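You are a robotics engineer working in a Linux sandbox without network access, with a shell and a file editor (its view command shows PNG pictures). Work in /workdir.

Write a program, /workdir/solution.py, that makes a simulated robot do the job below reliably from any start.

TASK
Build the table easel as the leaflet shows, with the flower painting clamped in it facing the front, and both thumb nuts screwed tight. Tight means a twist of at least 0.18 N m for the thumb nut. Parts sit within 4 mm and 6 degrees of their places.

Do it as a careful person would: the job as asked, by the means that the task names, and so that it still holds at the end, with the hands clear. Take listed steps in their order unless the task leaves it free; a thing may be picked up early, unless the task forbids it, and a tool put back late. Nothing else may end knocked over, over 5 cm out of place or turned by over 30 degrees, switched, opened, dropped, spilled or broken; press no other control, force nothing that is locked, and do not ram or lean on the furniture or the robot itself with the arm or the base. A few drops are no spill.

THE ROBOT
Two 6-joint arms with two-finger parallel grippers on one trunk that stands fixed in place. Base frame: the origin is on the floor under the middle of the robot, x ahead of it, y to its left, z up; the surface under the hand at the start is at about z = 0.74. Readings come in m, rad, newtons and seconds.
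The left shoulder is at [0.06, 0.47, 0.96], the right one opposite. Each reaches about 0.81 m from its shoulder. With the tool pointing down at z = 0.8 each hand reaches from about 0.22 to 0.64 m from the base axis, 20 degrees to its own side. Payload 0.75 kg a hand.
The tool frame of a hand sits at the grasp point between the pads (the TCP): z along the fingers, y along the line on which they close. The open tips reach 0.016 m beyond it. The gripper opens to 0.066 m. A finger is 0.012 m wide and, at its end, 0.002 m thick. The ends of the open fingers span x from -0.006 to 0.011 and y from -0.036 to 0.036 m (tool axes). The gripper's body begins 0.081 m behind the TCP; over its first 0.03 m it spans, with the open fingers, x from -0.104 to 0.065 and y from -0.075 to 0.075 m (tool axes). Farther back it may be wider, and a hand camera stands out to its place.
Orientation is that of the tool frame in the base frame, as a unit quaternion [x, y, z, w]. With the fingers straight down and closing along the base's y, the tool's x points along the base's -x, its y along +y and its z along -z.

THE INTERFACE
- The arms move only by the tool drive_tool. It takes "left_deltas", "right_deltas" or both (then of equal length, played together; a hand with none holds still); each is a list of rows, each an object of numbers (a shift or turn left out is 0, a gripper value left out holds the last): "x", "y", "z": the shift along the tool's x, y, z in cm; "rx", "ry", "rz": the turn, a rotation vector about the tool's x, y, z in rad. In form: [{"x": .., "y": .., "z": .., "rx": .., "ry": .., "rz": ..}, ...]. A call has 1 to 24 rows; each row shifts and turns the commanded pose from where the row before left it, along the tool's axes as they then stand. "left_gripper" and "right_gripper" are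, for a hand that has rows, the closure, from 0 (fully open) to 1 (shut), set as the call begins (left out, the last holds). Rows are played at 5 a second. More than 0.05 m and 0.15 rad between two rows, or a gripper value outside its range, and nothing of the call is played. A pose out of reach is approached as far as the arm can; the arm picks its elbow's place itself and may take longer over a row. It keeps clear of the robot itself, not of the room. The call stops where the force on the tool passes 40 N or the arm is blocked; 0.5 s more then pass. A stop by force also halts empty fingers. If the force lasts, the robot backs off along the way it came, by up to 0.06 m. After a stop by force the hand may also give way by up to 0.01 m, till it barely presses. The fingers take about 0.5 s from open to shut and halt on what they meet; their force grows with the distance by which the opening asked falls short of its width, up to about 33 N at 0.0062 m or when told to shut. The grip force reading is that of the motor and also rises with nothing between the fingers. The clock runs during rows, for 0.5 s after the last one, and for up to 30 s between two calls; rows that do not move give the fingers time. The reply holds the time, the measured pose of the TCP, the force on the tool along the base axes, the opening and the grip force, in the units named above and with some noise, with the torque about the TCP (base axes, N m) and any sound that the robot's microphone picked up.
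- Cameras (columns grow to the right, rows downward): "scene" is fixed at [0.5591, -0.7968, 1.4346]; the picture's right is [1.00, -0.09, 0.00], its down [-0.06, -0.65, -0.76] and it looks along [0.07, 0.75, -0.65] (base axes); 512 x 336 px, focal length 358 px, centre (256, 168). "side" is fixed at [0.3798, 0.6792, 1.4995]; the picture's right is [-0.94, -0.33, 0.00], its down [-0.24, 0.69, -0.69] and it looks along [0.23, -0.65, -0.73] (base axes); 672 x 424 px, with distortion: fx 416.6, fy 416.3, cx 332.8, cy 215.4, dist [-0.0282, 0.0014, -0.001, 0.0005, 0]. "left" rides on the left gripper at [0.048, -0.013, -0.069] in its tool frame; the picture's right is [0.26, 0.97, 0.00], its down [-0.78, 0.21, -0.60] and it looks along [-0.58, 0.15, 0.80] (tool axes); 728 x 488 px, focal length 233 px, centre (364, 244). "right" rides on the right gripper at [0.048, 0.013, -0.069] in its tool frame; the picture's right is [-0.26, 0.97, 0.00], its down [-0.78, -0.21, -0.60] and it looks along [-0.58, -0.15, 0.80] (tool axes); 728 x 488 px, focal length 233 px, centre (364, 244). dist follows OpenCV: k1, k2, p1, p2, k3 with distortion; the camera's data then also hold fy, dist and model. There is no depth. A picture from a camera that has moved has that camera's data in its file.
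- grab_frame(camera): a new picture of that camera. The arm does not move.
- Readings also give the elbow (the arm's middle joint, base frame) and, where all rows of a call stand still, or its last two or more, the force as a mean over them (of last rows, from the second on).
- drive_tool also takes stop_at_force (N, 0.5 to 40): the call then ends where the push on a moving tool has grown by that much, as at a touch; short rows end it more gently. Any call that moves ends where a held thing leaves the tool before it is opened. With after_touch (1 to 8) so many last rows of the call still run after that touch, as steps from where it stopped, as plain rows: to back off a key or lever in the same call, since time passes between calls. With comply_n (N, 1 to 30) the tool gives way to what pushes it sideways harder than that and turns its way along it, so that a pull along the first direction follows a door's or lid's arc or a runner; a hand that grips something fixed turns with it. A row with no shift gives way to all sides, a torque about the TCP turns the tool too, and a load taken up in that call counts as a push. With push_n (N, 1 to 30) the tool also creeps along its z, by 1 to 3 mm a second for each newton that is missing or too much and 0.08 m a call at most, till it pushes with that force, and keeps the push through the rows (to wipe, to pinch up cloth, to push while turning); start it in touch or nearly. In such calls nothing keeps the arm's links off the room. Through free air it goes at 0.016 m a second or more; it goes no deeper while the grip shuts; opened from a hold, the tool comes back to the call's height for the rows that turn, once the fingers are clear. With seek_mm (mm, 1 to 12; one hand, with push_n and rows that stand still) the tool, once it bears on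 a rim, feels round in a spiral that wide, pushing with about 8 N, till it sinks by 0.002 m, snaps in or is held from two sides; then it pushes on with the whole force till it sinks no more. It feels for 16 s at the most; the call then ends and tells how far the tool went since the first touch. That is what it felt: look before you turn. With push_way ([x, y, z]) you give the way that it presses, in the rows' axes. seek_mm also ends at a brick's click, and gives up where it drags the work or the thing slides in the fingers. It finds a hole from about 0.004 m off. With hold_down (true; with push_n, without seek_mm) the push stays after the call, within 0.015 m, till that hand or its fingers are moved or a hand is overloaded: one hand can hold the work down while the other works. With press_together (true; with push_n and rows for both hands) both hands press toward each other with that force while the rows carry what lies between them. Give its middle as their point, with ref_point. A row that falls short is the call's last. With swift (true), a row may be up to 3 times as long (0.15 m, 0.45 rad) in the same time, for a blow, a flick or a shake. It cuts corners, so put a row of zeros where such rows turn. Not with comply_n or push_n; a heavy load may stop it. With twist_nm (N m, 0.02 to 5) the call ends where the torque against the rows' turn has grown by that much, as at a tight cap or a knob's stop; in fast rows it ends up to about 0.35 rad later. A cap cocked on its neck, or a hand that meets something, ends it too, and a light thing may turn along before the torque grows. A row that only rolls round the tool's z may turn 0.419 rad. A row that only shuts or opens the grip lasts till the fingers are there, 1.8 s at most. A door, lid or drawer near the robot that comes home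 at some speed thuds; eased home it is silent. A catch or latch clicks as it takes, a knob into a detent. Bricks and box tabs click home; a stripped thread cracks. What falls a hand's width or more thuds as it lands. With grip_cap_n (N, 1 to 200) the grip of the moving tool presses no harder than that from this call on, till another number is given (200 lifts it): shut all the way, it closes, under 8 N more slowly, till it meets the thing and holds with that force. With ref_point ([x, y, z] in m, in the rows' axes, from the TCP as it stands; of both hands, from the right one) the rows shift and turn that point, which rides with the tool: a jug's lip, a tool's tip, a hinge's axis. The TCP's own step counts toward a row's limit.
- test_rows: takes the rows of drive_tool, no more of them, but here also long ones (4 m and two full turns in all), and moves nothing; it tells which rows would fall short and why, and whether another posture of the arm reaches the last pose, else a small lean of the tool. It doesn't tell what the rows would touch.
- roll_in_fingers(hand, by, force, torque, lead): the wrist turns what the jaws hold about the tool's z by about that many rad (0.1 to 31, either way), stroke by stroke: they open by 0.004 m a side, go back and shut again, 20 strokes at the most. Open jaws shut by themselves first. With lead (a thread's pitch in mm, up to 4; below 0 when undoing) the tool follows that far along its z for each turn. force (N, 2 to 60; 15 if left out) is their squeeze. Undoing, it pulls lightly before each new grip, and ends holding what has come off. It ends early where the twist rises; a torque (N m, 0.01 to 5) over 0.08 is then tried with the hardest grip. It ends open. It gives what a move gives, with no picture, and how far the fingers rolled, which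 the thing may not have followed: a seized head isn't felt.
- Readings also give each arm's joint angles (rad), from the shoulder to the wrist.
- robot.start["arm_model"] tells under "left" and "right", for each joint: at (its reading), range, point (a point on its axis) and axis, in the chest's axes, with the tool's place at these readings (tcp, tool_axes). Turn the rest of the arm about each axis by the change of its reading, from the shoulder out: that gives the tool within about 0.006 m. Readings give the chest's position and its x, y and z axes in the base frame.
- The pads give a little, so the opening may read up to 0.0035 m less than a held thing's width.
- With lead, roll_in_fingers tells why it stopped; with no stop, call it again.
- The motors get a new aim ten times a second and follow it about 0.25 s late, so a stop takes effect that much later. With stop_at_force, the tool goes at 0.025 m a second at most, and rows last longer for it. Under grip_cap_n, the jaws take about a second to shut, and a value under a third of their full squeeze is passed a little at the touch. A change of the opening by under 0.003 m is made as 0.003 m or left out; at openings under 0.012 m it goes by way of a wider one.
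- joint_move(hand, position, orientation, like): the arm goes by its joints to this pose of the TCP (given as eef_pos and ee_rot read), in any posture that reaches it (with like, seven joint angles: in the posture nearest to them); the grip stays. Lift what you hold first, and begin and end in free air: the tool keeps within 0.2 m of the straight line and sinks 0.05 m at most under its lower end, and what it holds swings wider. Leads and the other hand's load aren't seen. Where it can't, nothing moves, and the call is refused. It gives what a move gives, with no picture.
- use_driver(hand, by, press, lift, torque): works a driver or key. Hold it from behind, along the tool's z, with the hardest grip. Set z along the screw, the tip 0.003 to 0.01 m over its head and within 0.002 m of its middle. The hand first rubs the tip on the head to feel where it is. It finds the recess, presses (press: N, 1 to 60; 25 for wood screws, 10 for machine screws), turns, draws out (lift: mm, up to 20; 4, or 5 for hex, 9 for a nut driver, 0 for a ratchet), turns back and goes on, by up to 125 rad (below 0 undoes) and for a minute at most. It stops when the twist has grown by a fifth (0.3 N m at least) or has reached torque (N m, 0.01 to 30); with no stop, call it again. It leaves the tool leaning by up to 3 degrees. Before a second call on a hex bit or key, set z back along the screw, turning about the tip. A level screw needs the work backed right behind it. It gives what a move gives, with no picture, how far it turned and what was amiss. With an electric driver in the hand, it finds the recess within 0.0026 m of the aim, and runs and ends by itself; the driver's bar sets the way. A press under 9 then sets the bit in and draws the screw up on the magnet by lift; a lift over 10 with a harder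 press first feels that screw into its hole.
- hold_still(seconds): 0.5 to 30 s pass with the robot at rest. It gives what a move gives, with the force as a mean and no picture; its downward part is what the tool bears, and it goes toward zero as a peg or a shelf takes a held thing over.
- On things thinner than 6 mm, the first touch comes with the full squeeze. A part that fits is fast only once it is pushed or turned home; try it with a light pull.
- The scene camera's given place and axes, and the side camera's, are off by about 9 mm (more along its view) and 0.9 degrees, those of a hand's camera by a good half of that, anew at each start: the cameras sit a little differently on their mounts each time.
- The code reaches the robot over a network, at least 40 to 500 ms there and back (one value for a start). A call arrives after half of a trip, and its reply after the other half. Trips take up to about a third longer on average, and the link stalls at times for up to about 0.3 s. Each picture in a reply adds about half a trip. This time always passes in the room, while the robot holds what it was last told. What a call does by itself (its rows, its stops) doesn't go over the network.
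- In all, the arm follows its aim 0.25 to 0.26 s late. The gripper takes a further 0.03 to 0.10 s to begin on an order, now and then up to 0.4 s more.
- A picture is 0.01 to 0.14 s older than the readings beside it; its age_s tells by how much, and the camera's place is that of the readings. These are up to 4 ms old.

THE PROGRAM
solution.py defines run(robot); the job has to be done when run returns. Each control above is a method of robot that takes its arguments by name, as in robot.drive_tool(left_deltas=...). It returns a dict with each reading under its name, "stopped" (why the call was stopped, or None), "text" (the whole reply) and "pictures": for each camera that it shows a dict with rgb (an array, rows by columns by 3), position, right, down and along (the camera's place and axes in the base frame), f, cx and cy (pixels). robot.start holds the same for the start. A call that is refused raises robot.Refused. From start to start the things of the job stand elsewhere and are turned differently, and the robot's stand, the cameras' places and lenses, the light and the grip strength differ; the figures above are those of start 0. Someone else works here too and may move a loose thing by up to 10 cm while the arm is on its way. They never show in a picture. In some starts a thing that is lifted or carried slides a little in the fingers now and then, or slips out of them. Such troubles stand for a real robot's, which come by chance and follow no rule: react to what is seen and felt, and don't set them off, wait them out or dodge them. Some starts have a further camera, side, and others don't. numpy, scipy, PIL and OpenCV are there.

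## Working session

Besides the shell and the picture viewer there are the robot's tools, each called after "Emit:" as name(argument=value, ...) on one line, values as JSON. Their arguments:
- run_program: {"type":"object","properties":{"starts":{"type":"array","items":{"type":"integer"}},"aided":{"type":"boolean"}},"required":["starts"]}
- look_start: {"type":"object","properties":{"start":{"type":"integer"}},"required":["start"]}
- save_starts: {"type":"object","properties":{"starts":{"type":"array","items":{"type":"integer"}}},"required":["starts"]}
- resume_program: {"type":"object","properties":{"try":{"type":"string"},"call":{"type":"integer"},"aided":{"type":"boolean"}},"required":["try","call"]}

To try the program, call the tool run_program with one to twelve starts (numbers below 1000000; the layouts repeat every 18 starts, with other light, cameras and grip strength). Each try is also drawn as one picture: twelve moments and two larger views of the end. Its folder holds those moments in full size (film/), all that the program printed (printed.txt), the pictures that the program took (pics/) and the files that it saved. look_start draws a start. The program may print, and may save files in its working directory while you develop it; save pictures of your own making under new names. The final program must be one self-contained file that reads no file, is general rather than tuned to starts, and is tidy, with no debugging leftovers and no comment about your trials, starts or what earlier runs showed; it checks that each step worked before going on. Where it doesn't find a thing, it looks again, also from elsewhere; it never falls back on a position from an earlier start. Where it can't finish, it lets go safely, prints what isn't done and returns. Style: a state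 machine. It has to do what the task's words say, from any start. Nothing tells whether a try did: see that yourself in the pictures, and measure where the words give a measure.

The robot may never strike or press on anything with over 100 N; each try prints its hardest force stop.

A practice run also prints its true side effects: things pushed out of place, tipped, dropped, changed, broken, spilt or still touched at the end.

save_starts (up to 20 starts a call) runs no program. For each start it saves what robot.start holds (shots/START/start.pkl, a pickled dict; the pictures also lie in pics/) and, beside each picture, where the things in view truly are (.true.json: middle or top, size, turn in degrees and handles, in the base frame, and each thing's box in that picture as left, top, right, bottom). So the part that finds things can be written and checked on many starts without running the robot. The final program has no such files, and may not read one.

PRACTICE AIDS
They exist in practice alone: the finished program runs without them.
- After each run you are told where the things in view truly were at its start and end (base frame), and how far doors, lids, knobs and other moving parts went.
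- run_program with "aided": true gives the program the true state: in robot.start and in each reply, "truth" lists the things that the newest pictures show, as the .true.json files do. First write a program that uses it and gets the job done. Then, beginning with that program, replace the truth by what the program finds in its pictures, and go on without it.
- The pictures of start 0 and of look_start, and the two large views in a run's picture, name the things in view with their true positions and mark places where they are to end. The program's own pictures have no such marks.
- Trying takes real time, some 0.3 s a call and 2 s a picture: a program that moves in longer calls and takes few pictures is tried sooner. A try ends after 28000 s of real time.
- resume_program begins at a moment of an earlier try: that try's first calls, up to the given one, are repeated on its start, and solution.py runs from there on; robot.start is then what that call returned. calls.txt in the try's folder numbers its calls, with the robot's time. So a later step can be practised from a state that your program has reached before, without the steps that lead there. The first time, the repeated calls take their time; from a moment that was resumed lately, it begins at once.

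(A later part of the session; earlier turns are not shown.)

```bash
cd /workdir; cat src/f_parts.py
```

```text
# ---------------------------------------------------------------- the kit (mm; x to the back, y to the left, z up)

SPAN = 60  # from the easel's middle to each upright


def slotted(x, half_length, z, hole, middle=0):
    """A bar along y with a rectangular hole for each upright."""
    near, far = max(x[0], middle - hole[0]), middle + hole[0]
    inner, outer = SPAN - hole[1], SPAN + hole[1]
    sides = [box(part, (-half_length, half_length), z) for part in ((x[0], near), (far, x[1])) if part[0] < part[1]]
    return sides + [box((near, far), y, z) for y in ((-half_length, -outer), (-inner, inner), (outer, half_length))]


BASE = Shape([box((-75, 65), (-100, 100), (0, 21))] + slotted((-20, 20), 100, (21, 51), (7.15, 11.15)))
UPRIGHT = Shape([stack([(0, 5.2, 9.2), (3, 7, 11), (225.3, 7, 11), (232, 3.6, 7.5)]),
                 rod([(232, 2.8), (253.5, 2.8), (255, 1.6)], STEEL),
                 rod([(-7.02, 2.9), (7.02, 2.9)], HOLE, (0, 67), axis=0)])
PIN = Shape([rod([(0, 1.5), (2.5, 2.6), (18, 2.6)], STEEL), rod([(18, 6.5), (32.4, 6.5), (34, 5.3)], RED)], 0.5 * MM)
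LEDGE = Shape(slotted((-33, 18), 105, (0, 14), (7.45, 11.45)) + slotted((-6, 18), 105, (14, 26), (7.45, 11.45))
              + [box((-33, -24.5), (-105, 105), (14, 26))])
PAINTING = Shape([box((-7.5, 7.5), (-85, 85), (0, 120), WHITE)])
CLAMP = Shape(slotted((-33, 18), 83, (6, 18), (7.4, 11.4)) + slotted((-5.8, 18), 83, (0, 6), (7.4, 11.4))
              + [box((-33, -28.2), (-83, 83), (0, 6))])
RAIL = Shape([box((-11, 11), (-83, 83), (0, 14))]
             + [rod([(-0.02, 3.3), (14.02, 3.3)], HOLE, (0, s * SPAN)) for s in (-1, 1)])
NUT = Shape([rod([(0, 7), (6, 7)], KNOB), rod([(6, 14.2), (15.5, 14.2), (17, 13)], KNOB)], 0.5 * MM)
UPRIGHT_BOARD = Shape([box((-100, 100), (-140, 140), (0, 8), BOARD), box((-85, -45), (25, 135), (8, 28))]
                      + [box((-15, 95), (y - 5, y + 5), (8, 16)) for y in (-70, 90)])
RAIL_BOARD = Shape([box((-122, 122), (-115, 115), (0, 8), BOARD)]
                   + [box((x - 4, x + 4), (y - 8, y + 8), (8, 26)) for x in (92.5, 117.5) for y in (-60, 60)])
IN_HOLDER = pose(np.array([105, 0, 8]) * MM)  # the painting on the rail board

FLAT, ON_FRONT, ON_SIDE, OVERTURNED = np.eye(4), turn(Y, np.pi / 2), turn(X, np.pi / 2), turn(Y, np.pi)


def spins(count):
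    return [turn(Z, 2 * np.pi * k / count) for k in range(count)]


def grips(points, closing, width, cost=lambda point: 0):
    return [(point, closing, width, cost(point)) for point in points]


class Fit:
    """How a part goes home, in mm.

    Short of home by way it is clear of everything, at mouth it must be within gate of its line, and once it is depth
    farther in it is guided. The hand's aim may lead it by push.
    """

    def __init__(self, way, mouth, depth, gate, push):
        self.way, self.mouth, self.depth, self.gate, self.push = np.array([way, mouth, depth, gate, push]) * MM


class Part(Body):
    """A thing of the job: what it looks like, how it can lie, where it can be held and which turns leave it alike."""

    def __init__(self, name, shape, material, rests, grips=(), alike=spins(1), fit=None):
        super().__init__(name, shape)
        self.material, self.rests, self.grips, self.alike = material, rests, grips, np.array(alike)
        self.halves = 1 if shape is RAIL else 2
        self.fit, self.built, self.side, self.twist = fit, False, 0, np.eye(4)
        self.play = (0.2, 0.2, 0.2, 0.3, 0.3, 0.5) if shape is UPRIGHT else (0.7, 0.7, 0.7, 1, 1, 0.7)


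class World:
    def __init__(self):
        self.base = Part('base', BASE, WOOD, [FLAT], grips([(0, y, 38) for y in (-84, -35, 0, 35, 84)], X, 40))
        self.boards = [Part('upright board', UPRIGHT_BOARD, BOARD, [FLAT]),
                       Part('rail board', RAIL_BOARD, BOARD, [FLAT])]
        along = [(0, 0, z) for z in (110, 130, 150, 170)]
        holds = grips(along, Y, 22, lambda p: abs(p[2] - 120) / 50) + grips(along, X, 14, lambda p: abs(p[2] - 120) / 50)
        self.uprights = [Part('upright', UPRIGHT, WOOD, [ON_FRONT, ON_SIDE], holds, spins(2), Fit(43.5, 43.5, 5, 1.6, 12)) for _ in range(2)]
        holds = grips([(0, 0, 27)], Y, 13)
        self.pins = [Part('stop pin', PIN, RED, [FLAT, ON_FRONT], holds, spins(36), Fit(18, 18, 3, 1.2, 3)) for _ in range(2)]
        holds = grips([(-7.5, y, 14) for y in (-92, -84, 0, 84, 92)], X, 51, lambda p: abs(p[1]) / 50)
        self.ledge = Part('ledge', LEDGE, WOOD, [FLAT], holds, fit=Fit(181.5, 158.5, 8, 2.5, 8))
        holds = grips([(0, y, z) for y, z in ((0, 105), (25, 105), (-25, 105), (78, 105), (-78, 105))], X, 15,
                      lambda p: abs(p[1]) / 50)
        self.painting = Part('painting', PAINTING, WHITE, [FLAT], holds, fit=Fit(12, 12, 4, 2.0, 5))
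        holds = grips([(-7.5, y, 11) for y in range(-75, 76, 15)], X, 51, lambda p: abs(p[1]) / 50)
        self.clamp = Part('clamp', CLAMP, WOOD, [FLAT], holds, fit=Fit(53.5, 30.5, 8, 2.5, 8))
        holds = grips([(0, y, 10) for y in range(-75, 76, 15)], X, 22, lambda p: abs(p[1]) / 80)
        self.rail = Part('head rail', RAIL, WOOD, [FLAT], holds, spins(2), Fit(23, 23, 4, 1.3, 6))
        holds = grips([(0, 0, 11)], Y, 28.4)
        self.nuts = [Part('thumb nut', NUT, KNOB, [FLAT], holds, spins(36), Fit(9, 9, 1, 1.0, 3)) for _ in range(2)]
        self.parts = [self.base, *self.boards, self.painting, self.ledge, self.clamp, *self.uprights, self.rail,
                      *self.pins, *self.nuts]

    def easel(self):
        return [self.base] + [p for p in self.parts if p.built]

    def easel_slacks(self, doubt):
        """The easel may shift on the table, and each built part has a little play in its place."""
        base, easel = self.base, self.easel()
        flat = pose([*base.T[:2, 3], TABLE_Z], about(2, heading(base.T[:3, 0])))
        slacks = [Slack(easel, (2 * doubt, 2 * doubt, 1.5, 0.3, 0.3, doubt), anchor=flat)]
        for part in easel[1:]:
            slacks.append(Slack([part], part.play, part.T @ inv(part.twist), self.place(part, part.side) @ part.twist))
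        return slacks

    def known(self):
        return [p for p in self.parts if p.T is not None]

    def overlaps(self, part):
        """Whether the part's middle lies within another thing."""
        return any(p.shape.distance(apply(inv(p.T), [part.middle()]))[0] < -1 * MM
                   for p in self.known() if p is not part)

    def floor(self, points, but):
        """The height of what lies under some points."""
        above = points.mean(0) + 10 * Z
        below = [p for p in self.known() if p is not but and p.T[2, 3] < TABLE_Z + 0.04]
        return max(TABLE_Z, above[2] - cast(below, above, unit(points - above))[0].min())

    def lay(self, part, xy, R):
        """Set a part's pose to rest, turned by R, with its middle over xy."""
        part.T = pose(R=R)
        part.T = shifted(part.T, np.r_[xy, 0] - part.middle())
        long = np.linalg.svd(part.shape.corners - part.shape.corners.mean(0))[2][0]
        line = part.middle() + np.linspace(-0.4, 0.4, 41)[:, None] * (R @ long) * np.ptp(part.shape.corners @ long)
        floor = TABLE_Z if part is self.base or part in self.boards else self.floor(line, part)
        part.T = shifted(part.T, Z * (floor - part.corners()[:, 2].min()))

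    def between_uprights(self, height):
        """The frame midway between the uprights, so many mm above their feet."""
        a, b = sorted((apply(u.T, Z * height * MM) for u in self.uprights), key=lambda p: p @ self.base.T[:3, 1])
        y = unit(b - a)
        x = unit(np.cross(y, sum(u.T[:3, 2] for u in self.uprights)))
        return pose((a + b) / 2, np.column_stack([x, y, np.cross(x, y)]))

    def upright_at(self, side):
        """The pose of the built upright on one side (1 left, -1 right), with its x to the back."""
        T = max((u.T for u in self.uprights if u.built), key=lambda T: side * T[:3, 3] @ self.base.T[:3, 1])
        return T @ turn(Z, np.pi * (T[:3, 0] @ self.base.T[:3, 0] < 0))

    def place(self, part, side, out=0.0):
        """A part's pose when it is still out (in m) short of home on its way in."""
        if part in self.uprights:
            return self.base.T @ pose(np.array([0, side * SPAN, 7.5]) * MM + Z * out)
        if part in self.pins:
            return self.upright_at(side) @ pose(np.array([11, 0, 67]) * MM - X * out, about(1, -np.pi / 2))
        if part in self.nuts:
            return self.upright_at(side) @ pose(Z * (246 * MM + out))
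        if part is self.painting:
            high = out / MM  # it comes from the front, and its foot slides down the uprights into the channel
            back = 1.6 * ramp(high, 3, 9) - 2 * max(high - 19, 0) - 15.5
            return self.between_uprights(87.5 + high) @ pose(X * back * MM, about(1, -2.5 * DEG * ramp(high, 0, 8)))
        return self.between_uprights({self.ledge: 73.5, self.clamp: 201.5, self.rail: 232}[part] + out / MM)
```

```bash
cd /workdir; cat src/c_kin.py src/d_vision.py
```

```text
# ---------------------------------------------------------------- an arm's kinematics

def about(axis, angle):
    """Rotation matrices about a coordinate axis for an array of angles."""
    i, j = (axis + 1) % 3, (axis + 2) % 3
    R = np.zeros(np.shape(angle) + (3, 3))
    R[..., axis, axis] = 1
    R[..., i, i] = R[..., j, j] = np.cos(angle)
    R[..., j, i] = np.sin(angle)
    R[..., i, j] = -np.sin(angle)
    return R


class Chain:
    """Waist, shoulder, elbow, forearm roll, wrist pitch and wrist roll, as the robot's arm model gives them."""

    USED = [0, 1, 3, 4, 5, 6]

    def __init__(self, model, chest):
        at, limits, point, axis = (np.array(model[k])[self.USED] for k in ('at', 'range', 'point', 'axis'))
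        tool = np.array(model['tool_axes']).T
        upper, fore = point[2] - point[1], point[4] - point[2]
        self.shoulder = point[1] + chest
        self.upper, self.fore, self.hand = norm(upper), norm(fore), norm(model['tcp'] - point[4])
        self.sign = np.sign([axis[0, 2], 1, 1, axis[3] @ fore, 1, axis[5] @ tool[:, 2]])
        self.low, self.high = np.sort(limits * self.sign[:, None]).T + np.outer([1, -1], [5, 1.5, 2, 9, 6, 7]) * DEG
        self.low[2], self.low[4] = 0.5, 12 * DEG
        self.crook = np.arctan2(upper[:2] @ unit(fore[:2]), upper[2]) - at[1]
        self.flange = np.eye(3)
        self.flange = np.round(self.tool(at * self.sign)[:3, :3].T @ tool)

    def joints(self, q):
        """The places of the elbow and the wrist, and the forearm's axes."""
        waist = about(2, q[..., 0])
        forearm = waist @ about(1, q[..., 1] + q[..., 2])
        elbow = self.shoulder + self.upper * (waist @ about(1, q[..., 1] + self.crook))[..., 2]
        return elbow, elbow + self.fore * forearm[..., 2], forearm

    def tool(self, q):
        _, wrist, forearm = self.joints(q)
        T = np.zeros(q.shape[:-1] + (4, 4))
        T[..., :3, :3] = forearm @ about(2, q[..., 3]) @ about(1, q[..., 4]) @ about(2, q[..., 5]) @ self.flange
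        T[..., :3, 3], T[..., 3, 3] = wrist + self.hand * T[..., :3, 2], 1
        return T

    def jacobian(self, q, point):
        """How a point that rides on the tool shifts and turns with each joint."""
        elbow, wrist, forearm = self.joints(q)
        axes = np.array([Z, forearm[:, 1], forearm[:, 1], forearm[:, 2], forearm @ about(2, q[3])[:, 1],
                         self.tool(q)[:3, 2]])
        centres = np.array([self.shoulder, self.shoulder, elbow, wrist, wrist, wrist])
        return np.vstack([np.cross(axes, point - centres).T, axes.T])

    def solve(self, T):
        """Joint angles for tool poses, and how far inside their limits they lie (below 0: out of reach)."""
        w = T[..., :3, 3] - self.hand * T[..., :3, 2] - self.shoulder
        span = np.linalg.norm(w, axis=-1)
        cosine = (span ** 2 - self.upper ** 2 - self.fore ** 2) / (2 * self.upper * self.fore)
        bend = np.arccos(np.clip(cosine, -1, 1))
        lean = np.arctan2(np.hypot(w[..., 0], w[..., 1]), w[..., 2])
        lean = lean - np.arctan2(self.fore * np.sin(bend), self.upper + self.fore * np.cos(bend))
        waist = np.arctan2(w[..., 1], w[..., 0])
        R = about(1, -lean - bend) @ about(2, -waist) @ T[..., :3, :3] @ self.flange.T
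        q = np.stack([waist, lean - self.crook, bend + self.crook, np.arctan2(R[..., 1, 2], R[..., 0, 2]),
                      np.arccos(np.clip(R[..., 2, 2], -1, 1)), np.arctan2(R[..., 2, 1], -R[..., 2, 0])], axis=-1)
        return q, np.minimum(q - self.low, self.high - q).min(-1)


# ---------------------------------------------------------------- pictures

TABLE_Z = 0.74
MIX = np.array([[1 / 3, 1 / 3, 1 / 3], [0.9, 0, -0.9], [0.6, -1.2, 0.6]], np.float32)
UNITS = np.array([MM] * 3 + [DEG] * 3)


def camera_pose(picture):
    axes = np.column_stack([picture['right'], picture['down'], picture['along']])
    return pose(picture['position'], Rotation.from_matrix(axes).as_matrix())


class View:
    """A picture with its camera's pose T (x right, y down, z along) and what rides in front of that camera."""

    def __init__(self, picture, T, gain):
        self.rgb, self.T, self.gain = picture['rgb'], T, gain
        self.f, self.centre = picture['f'], np.array([picture['cx'] - 0.5, picture['cy'] - 0.5])
        self.size = np.array(self.rgb.shape[1::-1])
        self.riders, self.others = [], []

    def colours(self):
        return self.rgb.astype(np.float32) * self.gain.astype(np.float32)

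    @cached_property
    def image(self):
        return cv2.transform(self.colours(), MIX)

    def grippers(self):
        return [Body(b.name, b.shape, self.T @ b.T) for b in self.riders] + self.others

    def project(self, points):
        c = apply(inv(self.T), points)
        return c[..., :2] / np.maximum(c[..., 2:], 1e-4) * self.f + self.centre, c[..., 2]

    def rays(self, pixels):
        return unit(np.c_[(pixels - self.centre) / self.f, np.ones(len(pixels))]) @ self.T[:3, :3].T

    def inside(self, pixels, margin=3):
        return np.all((pixels > margin) & (pixels < self.size - 1 - margin), axis=-1)


def sample(image, pixels):
    p = pixels.astype(np.float32)
    return cv2.remap(image, p[..., 0], p[..., 1], cv2.INTER_LINEAR, borderMode=cv2.BORDER_REPLICATE)


def cast(bodies, origin, rays):
    """Cast rays at bodies and the table: distance, expected colour, material, number of the body."""
    down = rays[:, 2] < -1e-3
    far = np.where(down, (TABLE_Z - 4 * MM - origin[2]) / np.where(down, rays[:, 2], -1), np.inf)
    material, up = np.where(far < 0.6, TABLE, UNKNOWN), np.ones(len(rays))
    which = np.full(len(rays), -1)
    for number, body in enumerate(bodies):
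        t, n, m = body.shape.cast(apply(inv(body.T), origin), rays @ body.T[:3, :3])
        hit = t < far
        far[hit], material[hit], up[hit], which[hit] = t[hit], m[hit], n[hit] @ body.T[2, :3], number
    shade = np.interp(up, [-1, 0, 1], [0.35, 0.6, 1.0])
    return far, (COLOURS[material] * shade[:, None]) @ MIX.T, material, which


class Outline:
    """Points on the edges of one body that should show in a view, with the change of colour across them."""

    def __init__(self, view, body, world, spacing=3.0, most=200, clear=1.6):
        shape, eye, bodies = body.shape, view.T[:3, 3], world + view.grippers()
        places = apply(body.T, shape.points)
        pixel, depth = view.project(places)
        along = view.project(apply(body.T, shape.points + shape.steps))[0] - pixel
        facing = np.einsum('nij,nj->ni', shape.normals, apply(inv(body.T), eye) - shape.points) > 0
        keep = (depth > 0.02) & view.inside(pixel) & np.where(shape.smooth, facing.sum(1) == 1, facing.any(1))
        run = np.cumsum(np.linalg.norm(along, axis=1) * keep)
        i = np.flatnonzero(keep & (np.diff(np.floor(run / max(spacing, run[-1] / (4 * most))), prepend=0) > 0))
        i = i[cast(bodies, eye, view.rays(pixel[i]))[0] > np.linalg.norm(places[i] - eye, axis=1) - 0.7 * MM]
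        normal = unit(along[i]) @ np.array([[0, 1], [-1, 0]])
        beside = pixel[i] + np.array([-clear, -0.15, 0.15, clear])[:, None, None] * normal
        _, colour, material, _ = cast(bodies, eye, view.rays(beside.reshape(-1, 2)))
        colour, material = colour.reshape(4, -1, 3), material.reshape(4, -1)
        change = colour[2] - colour[1]
        stray = np.linalg.norm(colour[0] - colour[1], axis=1) + np.linalg.norm(colour[3] - colour[2], axis=1)
        size = np.linalg.norm(change, axis=1)
        vague = np.isin(material[1:3], (TABLE, UNKNOWN, STEEL)).any(0) & np.isin(material[1:3], (WOOD, RED)).any(0)
        change[vague, 0] *= 0.3
        good = np.flatnonzero((size > 22) & (stray < 0.7 * size))
        good = good[np.unique(np.linspace(0, len(good) - 1, min(most, len(good))).astype(int))]
        self.view, self.body, self.points = view, body, shape.points[i[good]]
        self.normal, self.change = normal[good], change[good]

    def __len__(self):
        return len(self.points)

    def match(self, reach):
        """Look up to reach pixels across each edge for it; sets target and strength."""
        pixel = self.view.project(apply(self.body.T, self.points))[0]
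        offsets = np.arange(-np.ceil(reach) - 2, np.ceil(reach) + 2.1, 0.5)
        along = self.normal @ np.array([[0, 1], [-1, 0]])
        line = pixel[:, None] + offsets[:, None] * self.normal[:, None]
        profile = sum(sample(self.view.image, line + k * along[:, None]) for k in (-1, 0, 1)) / 3
        slope = (profile[:, 4:] - profile[:, :-4] + profile[:, 3:-1] - profile[:, 1:-3]) / 1.5
        offsets = offsets[2:-2]
        size = np.linalg.norm(self.change, axis=1)
        response = np.einsum('nkc,nc->nk', slope, self.change / size[:, None])
        peak = (response[:, 1:-1] >= response[:, :-2]) & (response[:, 1:-1] > response[:, 2:])
        fair = response[:, 1:-1] > 0.45 * np.linalg.norm(slope[:, 1:-1], axis=2)
        worth = np.minimum(response[:, 1:-1], 0.7 * size[:, None]) * np.exp(-0.7 * (offsets[1:-1] / reach) ** 2)
        worth = worth * (peak & fair)
        k, rows = worth.argmax(1) + 1, np.arange(len(pixel))
        a, b, c = (response[rows, k + d] for d in (-1, 0, 1))
        offset = offsets[k] + 0.25 * np.clip((a - c) / np.minimum(a - 2 * b + c, -1e-6), -1, 1)
        self.target = pixel + offset[:, None] * self.normal
        self.strength = np.clip(b / 25, 0.3, 1) * ((worth.max(1) > 0) & (b > np.maximum(6, 0.1 * size)))

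    def misfit(self):
        """Distances from the targets in pixels, the points, and the distances' slopes by the points' places."""
        places = apply(self.body.T, self.points)
        c = apply(inv(self.view.T), places)
        z = np.maximum(c[:, 2:], 1e-3)
        r = np.sum((c[:, :2] / z * self.view.f + self.view.centre - self.target) * self.normal, axis=1)
        g = np.c_[self.normal, -np.sum(self.normal * c[:, :2], axis=1) / z[:, 0]] * self.view.f / z
        return r, places, g @ self.view.T[:3, :3].T


class Slack:
    """Bodies or views that may move as one, by about sigma (mm, degrees) along and about the axes of a frame.

    The anchor is where the first of them is expected; without one, that is where it stands.
    """

    def __init__(self, members, sigma, frame=None, anchor=None):
        self.members, self.sigma = members, np.repeat(sigma, 6 // len(sigma)) * UNITS
        frame = members[0].T if frame is None else frame
        self.frame = frame if anchor is None else anchor @ inv(members[0].T) @ frame
        self.x = gap(inv(self.frame) @ frame, np.eye(4))

    def now(self):
        return self.frame @ pose(self.x[:3], rot(self.x[3:]))

    def move(self, x):
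        before, self.x = inv(self.now()), x
        step = self.now() @ before
        for member in self.members:
            member.T = tidy(step @ member.T)

    def slopes(self, places, gradients):
        axes = self.frame[:3, :3]
        return np.c_[gradients @ axes, np.cross(places - apply(self.frame, self.x[:3]), gradients) @ axes]


def fit(views, bodies, slacks, world, reaches=(7, 5, 3, 2)):
    """Use the slack till the bodies' edges lie on the pictures' edges. Gives each body's (share found, points)."""
    prior = np.concatenate([s.sigma for s in slacks]) ** -2.0
    for reach in reaches:
        outlines = [o for o in (Outline(v, b, world) for v in views for b in bodies) if len(o) > 2]
        for o in outlines:
            o.match(reach)
        for _ in range(4):
            x = np.concatenate([s.x for s in slacks])
            H, g = np.diag(prior), prior * x
            for o in outlines:
                r, places, gradients = o.misfit()
                sides = [(o.body in s.members) - (o.view in s.members) for s in slacks]
                J = np.hstack([side * s.slopes(places, gradients) if side else np.zeros((len(r), 6))
                               for side, s in zip(sides, slacks)])
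                weighted = J.T * (o.strength / (1 + (r / (0.25 * reach)) ** 2))
                H, g = H + weighted @ J, g + weighted @ r
            for s, new in zip(slacks, (x - np.linalg.solve(H, g)).reshape(-1, 6)):
                s.move(new)
    spread = np.linalg.inv(H)
    for k, s in enumerate(slacks):
        s.spread = spread[6 * k:6 * k + 6, 6 * k:6 * k + 6]
    hits = {b: np.concatenate([[]] + [(np.abs(o.misfit()[0]) < 1) & (o.strength > 0) for o in outlines if o.body is b])
            for b in bodies}
    return {b: (h.sum() / (len(h) + 3), len(h)) for b, h in hits.items()}


def hunt(views, slack, world, blurs=(4.0, 2.5, 1.5), tries=1500):
    """A wide random search within the slack for the place where the edges show best."""
    dice, spread = np.random.default_rng(0), 1.0
    for blur in blurs:
        outlines = [o for o in (Outline(v, b, world, 5.0, 50) for v in views for b in slack.members) if len(o) > 2]
        xs = slack.x + dice.normal(size=(tries, 6)) * slack.sigma * spread * np.linspace(0, 1.3, tries)[:, None] ** 0.4
        turns, score = Rotation.from_rotvec(xs[:, 3:]).as_matrix(), np.zeros(tries)
        for o in outlines:
            local = apply(inv(slack.now()) @ o.body.T, o.points)
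            pixels = o.view.project(apply(slack.frame, local @ turns.transpose(0, 2, 1) + xs[:, None, :3]))[0]
            image, step = cv2.GaussianBlur(o.view.image, (0, 0), blur), o.normal * blur
            response = np.sum((sample(image, pixels + step) - sample(image, pixels - step)) * o.change, axis=2)
            score += np.clip(response / (0.45 * np.sum(o.change ** 2, axis=1)), -0.3, 1).sum(1)
        count = sum(map(len, outlines))
        slack.move(xs[np.argmax(score / (count + 1) - 0.004 * np.sum((xs / slack.sigma) ** 2, axis=1))])
        spread *= 0.4
    return score.max() / (count + 5)
```

```bash
cd /workdir; cat src/e_arm.py
```

```text
# ---------------------------------------------------------------- the arms

class Trouble(Exception):
    """A step did not work; the text says what was seen."""


def finger_shape(side):
    tip = [(x, y, 15.95) for x in (-1.23, 8.54) for y in (-0.08, 1.8)]
    wedge = tip + [(-17.8, 4.5, -30), (-17.8, 14, -30), (17.7, 3.6, -30), (17.7, 21.9, -30)]
    root = [(x, y, z) for z, xs, ys in ((-22, (-15, 17), (2.5, 21)), (-36, (-21, 31), (3, 27)),
                                        (-58, (-27, 37), (3, 29)), (-76, (-20, 28), (0, 28))) for x in xs for y in ys]
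    return Shape([Solid(np.array(wedge) * [1, side, 1], BLACK), Solid(np.array(root) * [1, side, 1], BLACK, False)])


def balls(*groups):
    """Rows of (x, y, z, radius) in metres from groups of (xs, ys, zs, radius) in mm."""
    return np.array([(x, y, z, r) for xs, ys, zs, r in groups for x in xs for y in ys for z in zs]) * MM


FINGERS = {side: finger_shape(side) for side in (-1, 1)}
HOUSING = Shape([Solid([(a, b, c) for a in x for b in y for c in z], BLACK, False) for x, y, z in (
    ((-20, 27), (-75, 75), (-100, -76)), ((-36, 25), (-30, 30), (-230, -100)), ((-106, -20), (-22, 22), (-130, -88)),
    ((27, 65), (-26, 26), (-88, -70)))])
FINGER_BALLS = balls(((-0.5, 3.7, 8), (1.2,), (14.6,), 1.4), ((-2, 3.5, 8.5), (2.8,), (9,), 2.3),
                     ((-3.5, 3, 8.5), (4.7,), (1,), 3.4), ((-6, 2, 9), (7,), (-8,), 4.8),
                     ((-8, 1, 10), (9.5,), (-19,), 6.4), ((-11, 2, 15), (13,), (-31,), 9),
                     ((-13, 5, 23), (15,), (-46,), 12), ((-13, 5, 22), (15,), (-64,), 13))
HOUSING_BALLS = balls(((-7, 14), (-62, -37, -12, 12, 37, 62), (-88,), 15), ((-8,), (-15, 15), (-117,), 28),
                      ((-86, -60), (-6, 6), (-109,), 24), ((36, 54), (-15, 15), (-79,), 13),
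                      ((0,), (0,), (-160, -200), 42))
FURNITURE = [Body('the robot', Shape([box((-300, 205), (-650, 650), (0, 840))]), np.eye(4))]
JERK = np.array([0.07, 0.09, 0.11, 0.13, 0.12, 0.14]) * DEG
SUBSETS = [np.flatnonzero([n >> j & 1 for j in range(6)]) for n in range(1, 64)]
FULL_OPENING = 66 * MM


class Lead:
    """How far the aim must lead the joints so that they move, learnt on the way by a Kalman filter.

    The state is the skew between the commanded and the read frame, the sag under weight, the play, and a local rest.
    """

    SKEW, SAG, PLAY, LOCAL = slice(0, 6), slice(6, 12), slice(12, 18), slice(18, 24)

    def __init__(self, chain, q):
        self.chain = chain
        play = np.array([0.26, 0.64, 0.38, 0.14, 0.13, 0.28])
        self.x = np.r_[np.zeros(6), 0, 1.3, 1.2, 5, 3, 0, play, np.zeros(6)] * DEG
        self.doubt = np.diag(np.r_[np.zeros(6), 0, 0.3, 0.5, 1.5, 2, 0, 0.04 + 0.1 * play, np.zeros(6)] * DEG) ** 2
        self.restart(q)
        self.learn(q, np.zeros(6), -self.joints(q, 0), np.full(6, True), 0.6 * self.x[self.PLAY])

    def restart(self, q):
        """The aim has been set anew to about where the tool is."""
        self.centre, self.x[self.SKEW] = pose(self.chain.tool(q)[:3, 3]), 0
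        self.doubt[self.SKEW] = self.doubt[:, self.SKEW] = 0
        self.doubt[self.SKEW, self.SKEW] = np.diag(np.repeat([7, 1], 3) * UNITS) ** 2

    def levers(self, q):
        elbow, wrist, _ = self.chain.joints(q)
        middles = (wrist + self.chain.tool(q)[:3, 3]) / 2, (elbow + wrist) / 2, (self.chain.shoulder + elbow) / 2
        masses = [1, 1, 1, 1, 1, 1], [0, 0.7, 0.7, 0, 0, 0], [0, 0.8, 0, 0, 0, 0]
        return sum(self.chain.jacobian(q, middle)[2] * mass for middle, mass in zip(middles, masses))

    def joints(self, q, way):
        return self.levers(q) * self.x[self.SAG] + way * self.x[self.PLAY] + self.x[self.LOCAL]

    def aim(self, q, way):
        return nudged(self.centre, self.x[self.SKEW]) @ inv(self.centre) @ self.chain.tool(q + self.joints(q, way))

    def age(self, travel):
        keep = np.ones(24)
        keep[self.LOCAL] = np.exp(-travel / 0.6)
        noise = np.r_[np.repeat([0.1, 0.01], 3) * UNITS, np.zeros(12),
                      np.sqrt(0.04 ** 2 + 0.15 ** 2 * (1 - keep[self.LOCAL] ** 2)) * DEG]
        self.x, self.doubt = self.x * keep, self.doubt * np.outer(keep, keep) + np.diag(noise ** 2)

    def learn(self, q, way, short, which, noise=JERK):
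        """Some joints, on their way, stopped short of q."""
        H = np.c_[np.linalg.inv(self.chain.jacobian(q, self.centre[:3, 3])), np.diag(self.levers(q)), np.diag(way),
                  np.eye(6)][which]
        gain = self.doubt @ H.T @ np.linalg.inv(H @ self.doubt @ H.T + np.diag(1.3 * noise[which]) ** 2)
        self.x, self.doubt = self.x + gain @ short[which], self.doubt - gain @ H @ self.doubt


class Arm:
    """One arm in true joint angles q: the readings plus the offsets that calibration finds."""

    def __init__(self, side, robot, world):
        start = robot.start
        self.side, self.robot, self.world, self.other = side, robot, world, None
        self.chain = Chain(start['arm_model'][side], np.array(start['chest position']))
        self.offset, self.gain = np.zeros(6), np.ones(3)
        self.given_mount = self.mount = inv(self.read_pose(start)) @ camera_pose(start['pictures'][side])
        self.lens = View(start['pictures'][side], np.eye(4), self.gain)
        self.held = self.grip = self.span = None
        self.claim = []  # joint angles that this arm is about to pass through
        self.read(start)
        self.aim, self.asked = self.read_pose(start), self.opening
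        self.lead = Lead(self.chain, self.reading)

    def read_pose(self, reply):
        return pose(reply[self.side + '_eef_pos'], Rotation.from_quat(reply[self.side + '_ee_rot']).as_matrix())

    def read(self, reply):
        self.reading = self.chain.solve(self.read_pose(reply))[0]
        self.opening = reply[self.side + '_opening']
        self.force, self.torque = (np.array(reply[self.side + k]) for k in ('_wrist_force', '_wrist_torque'))
        if self.held:
            self.held.T = self.T @ self.grip

    @property
    def q(self):
        return self.reading + self.offset

    @property
    def T(self):
        return self.chain.tool(self.q)

    def hold(self, body):
        self.span = self.span if body is self.held else self.opening
        self.held, self.grip = body, body and inv(self.T) @ body.T

    def gripper(self, T):
        fingers = [Body('finger', FINGERS[s], T @ pose(s * Y * self.opening / 2)) for s in (-1, 1)]
        return fingers + [Body('housing', HOUSING, T)]

    def view(self):
        view = View(self.robot.grab_frame(camera=self.side)['pictures'][self.side], self.T @ self.mount, self.gain)
        view.riders, view.others = self.gripper(inv(self.mount))[:2], self.other.gripper(self.other.T)
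        view.reading, view.arm = self.reading, self
        return view

    # ---- moving

    def send(self, aims, **options):
        """Play poses as rows. Says whether all were played."""
        rows = []
        for T in aims:
            step = inv(self.aim) @ T
            shift, spin = step[:3, 3], rotvec(step[:3, :3])
            count = int(max(norm(shift) / 0.048, norm(spin) / 0.145)) + 1
            for k in range(count):
                row = np.r_[100 * shift @ rot(spin * k / count), spin] / count
                rows.append(dict(zip(('x', 'y', 'z', 'rx', 'ry', 'rz'), map(float, row))))
            self.aim = T
        options[self.side + '_gripper'] = float(np.clip(1 - self.asked / FULL_OPENING, 0, 1))
        for k in range(0, len(rows), 24):
            reply = self.robot.drive_tool(**{self.side + '_deltas': rows[k:k + 24]}, **options)
            self.read(reply)
            self.other.read(reply)
            self.halt = reply['stopped'] or next((key for key in reply if 'out of reach' in key), None)
            if self.halt:
                self.aim = self.read_pose(reply)
                self.lead.restart(self.reading)
            if self.held and self.opening < 0.6 * self.span:
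                raise Trouble(f'the {self.held.name} has left the fingers')
            if self.halt:
                return False
        return True

    def follow(self, path, free=True, ease=True, **options):
        """Go through joint angles, a row each, and end with the aim eased back into the play."""
        path = np.vstack([self.q, path]) - self.offset
        steps = np.diff(path, axis=0)
        ways = np.where(np.abs(steps) > 1e-5, np.sign(steps), 0)
        self.lead.age(np.abs(steps).sum(0).max())
        aims = [self.lead.aim(q, way) for q, way in zip(path[1:], ways)]
        if not self.send(aims + aims[-1:] * min(len(aims), 2) + [self.lead.aim(path[-1], ways[-1] / 2)] * ease, **options):
            return False
        short, last = path[-1] - self.reading, steps[-2:].sum(0)
        steady = (ways[-1] != 0) & ((last * ways[-1] > 0.3 * DEG) | (len(steps) == 1))
        stuck = (short * ways[-1] > 0.7 * np.abs(last)) * ways[-1] * 0.1 * DEG
        self.lesson = path[-1], ways[-1], np.clip(short + stuck, -1.5 * DEG, 1.5 * DEG), steady
        if free:
            self.lead.learn(*self.lesson)
        return True

    def straight(self, A, B, step=10 * MM, pivot=None):
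        """Joint angles along the straight way from pose A to pose B, or None where some are out of reach."""
        frame = pose(A[:3, 3] if pivot is None else pivot)
        d = gap(B @ inv(A) @ frame, frame)
        count = int(max(norm(d[:3]) / step, norm(d[3:]) * 0.15 / step)) + 1
        path, margin = self.chain.solve(np.array([nudged(frame, d * k / count) @ inv(frame) @ A
                                                  for k in range(count + 1)]))
        fair = margin[1:].min() > min(margin[0], 0) - 0.06 and np.abs(np.diff(path, axis=0)).max() < 1.0
        return path[1:] if fair else None

    def slide(self, goal, step=10 * MM, free=True, pivot=None, **options):
        path = self.straight(self.T, goal, step, pivot)
        if path is None:
            raise Trouble(f'the {self.side} arm cannot reach along a straight way')
        return self.follow(path, free, **options)

    def settle(self, goal, within=(1.0, 1.0), frame=None, tries=6, free=True):
        """Bring the tool to goal, judged at a frame that rides on it, moving only the joints that help."""
        frame = goal if frame is None else frame
        weigh = np.kron(np.eye(2), frame[:3, :3].T) / (np.repeat(within, 6 // len(within)) * UNITS)[:, None]
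        for left in range(tries, -1, -1):
            now = self.T @ inv(goal) @ frame
            error = weigh @ gap(frame, now)
            if norm(error) < 1 or not left:
                return norm(error) < 1
            J, best = weigh @ self.chain.jacobian(self.q, now[:3, 3]), (np.inf, None)
            for joints in SUBSETS:
                A, step = J[:, joints], np.zeros(6)
                step[joints] = np.linalg.solve(A.T @ A + np.eye(len(joints)) * 30, A.T @ error)
                cost = norm(error - J @ step) ** 2 + 0.5 * np.sum((A * JERK[joints]) ** 2)
                if cost < best[0] and np.abs(step[joints]).min() > 0.03 * DEG:
                    best = cost, step
            if best[1] is None or not self.follow([self.q + best[1]], free):
                return False

    def set_jaws(self, opening, rows=3, **options):
        self.asked = opening
        return self.send([self.aim] * rows, **options)

    # ---- keeping clear

    def bulk(self, Q, opening=None, load=True):
        """Balls that fill the hand, the forearm and the load at joint angles Q: centres, radii."""
        half = (self.opening if opening is None else opening) / 2
        parts = [HOUSING_BALLS] + [(FINGER_BALLS + [0, half, 0, 0]) * [1, s, 1, 1] for s in (-1, 1)]
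        if self.held and load:
            points = apply(self.grip, self.held.shape.hull)
            parts.append(np.c_[points, np.full(len(points), 1 * MM)])
        parts, T = np.vstack(parts), self.chain.tool(Q)
        elbow, wrist, _ = self.chain.joints(Q)
        forearm = wrist[:, None] + np.linspace(0.15, 1, 7)[:, None] * (elbow - wrist)[:, None]
        hand = parts[:, :3] @ T[:, :3, :3].transpose(0, 2, 1) + T[:, None, :3, 3]
        return np.concatenate([hand, forearm], axis=1), np.r_[parts[:, 3], np.full(7, 38 * MM)]

    def clearance(self, Q, opening=None, ignore=(), load=True, other=True, enough=30 * MM):
        """For each row of joint angles the least distance to anything known, up to enough."""
        centres, radii = self.bulk(np.atleast_2d(Q), opening, load)
        radii = np.broadcast_to(radii, centres.shape[:2])
        least = np.minimum(centres[..., 2] - radii - TABLE_Z, enough)
        for body in self.world.known() + FURNITURE:
            if body is not self.held and body not in ignore:
                local = apply(inv(body.T), centres)
                near = np.maximum(body.shape.low - local, local - body.shape.high).max(-1) - radii < least
                least[near] = np.minimum(least[near], body.shape.distance(local[near]) - radii[near])
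        if other:
            theirs, sizes = self.other.bulk(np.array([self.other.q, *self.other.claim]), load=False)
            theirs, sizes = np.vstack(theirs[:, sizes > 4 * MM]), np.tile(sizes[sizes > 4 * MM], len(theirs))
            near = np.maximum(theirs.min(0) - centres, centres - theirs.max(0)).max(-1) < 0.13
            apart = (cdist(centres[near], theirs) - sizes).min(1) - radii[near]
            least[near] = np.minimum(least[near], apart - 10 * MM)
        return least.min(1)

    def between(self, a, b, step):
        """Joint angles from a to b (b included), so close that nothing on the hand moves over step at a time."""
        count = int(norm((b - a) * [0.6, 0.6, 0.45, 0.25, 0.28, 0.14]) / step) + 1
        return a + np.linspace(0, 1, count + 1)[1:, None] * (b - a)

    def route(self, goal, room=18 * MM):
        """Corners of a way in joint angles that keeps room from everything but near its ends, or None."""
        start, dice = self.q, np.random.default_rng(1)
        ends = np.array([start, goal])
        tight, places = np.minimum(self.clearance(ends) - 1 * MM, room), self.chain.tool(ends)

        def free(a, b):
            Q = self.between(a, b, 12 * MM)
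            away = cdist(self.chain.tool(Q)[:, :3, 3], places[:, :3, 3])
            return np.all(self.clearance(Q, enough=room) >= np.minimum((tight + 0.15 * away).min(1), room) - 1e-6)

        if free(start, goal):
            return [goal]
        trees = [[[start]], [[goal]]]
        for attempt in range(160):
            mine, theirs = trees[attempt % 2], trees[1 - attempt % 2]
            way = mine[0 if attempt < 12 else dice.integers(len(mine))]
            T = self.chain.tool(way[-1])
            inward = unit((self.chain.shoulder - T[:3, 3]) * [1, 1, 0])
            weights = dice.random(3) ** 2 if attempt > 3 else np.array([1, 0.3 * (attempt // 2), 0.3])
            shift = (0.04 + 0.14 * dice.random()) * unit(weights @ [Z, -T[:3, 2], inward])
            q, margin = self.chain.solve(nudged(T, np.r_[shift, dice.normal(size=3) * 0.004 * attempt]))
            if attempt > 20 and dice.random() < 0.4:
                q, margin = way[-1] + dice.random() * (theirs[0][0] - way[-1]) * (dice.random(6) < 0.5), 1
            if margin > 0 and free(way[-1], q):
                mine.append(way + [q])
                for rest in sorted(theirs, key=lambda w: norm(w[-1] - q))[:3]:
                    if free(q, rest[-1]):
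                        corners = (mine[-1] + rest[::-1])[::1 if attempt % 2 == 0 else -1]
                        for k in range(len(corners) - 2, 0, -1):
                            if free(corners[k - 1], corners[k + 1]):
                                del corners[k]
                        return corners[1:]
        return None

    def travel(self, goal, corners=None):
        """Go to joint angles by a free way, easing in and out at its corners."""
        corners = corners or self.route(goal)
        if corners is None:
            raise Trouble(f'the {self.side} arm finds no free way')
        path = []
        for a, b in zip([self.q] + corners, corners):
            count = len(self.between(a, b, (22 if self.held else 32) * MM)) + 2
            speed = np.minimum(np.minimum(np.arange(count) + 1, count - np.arange(count)), 3)
            path.extend(a + (np.cumsum(speed) / speed.sum())[:, None] * (b - a))
        if not self.follow(path):
            raise Trouble(f'the {self.side} arm was stopped on its way: {self.halt}')
```

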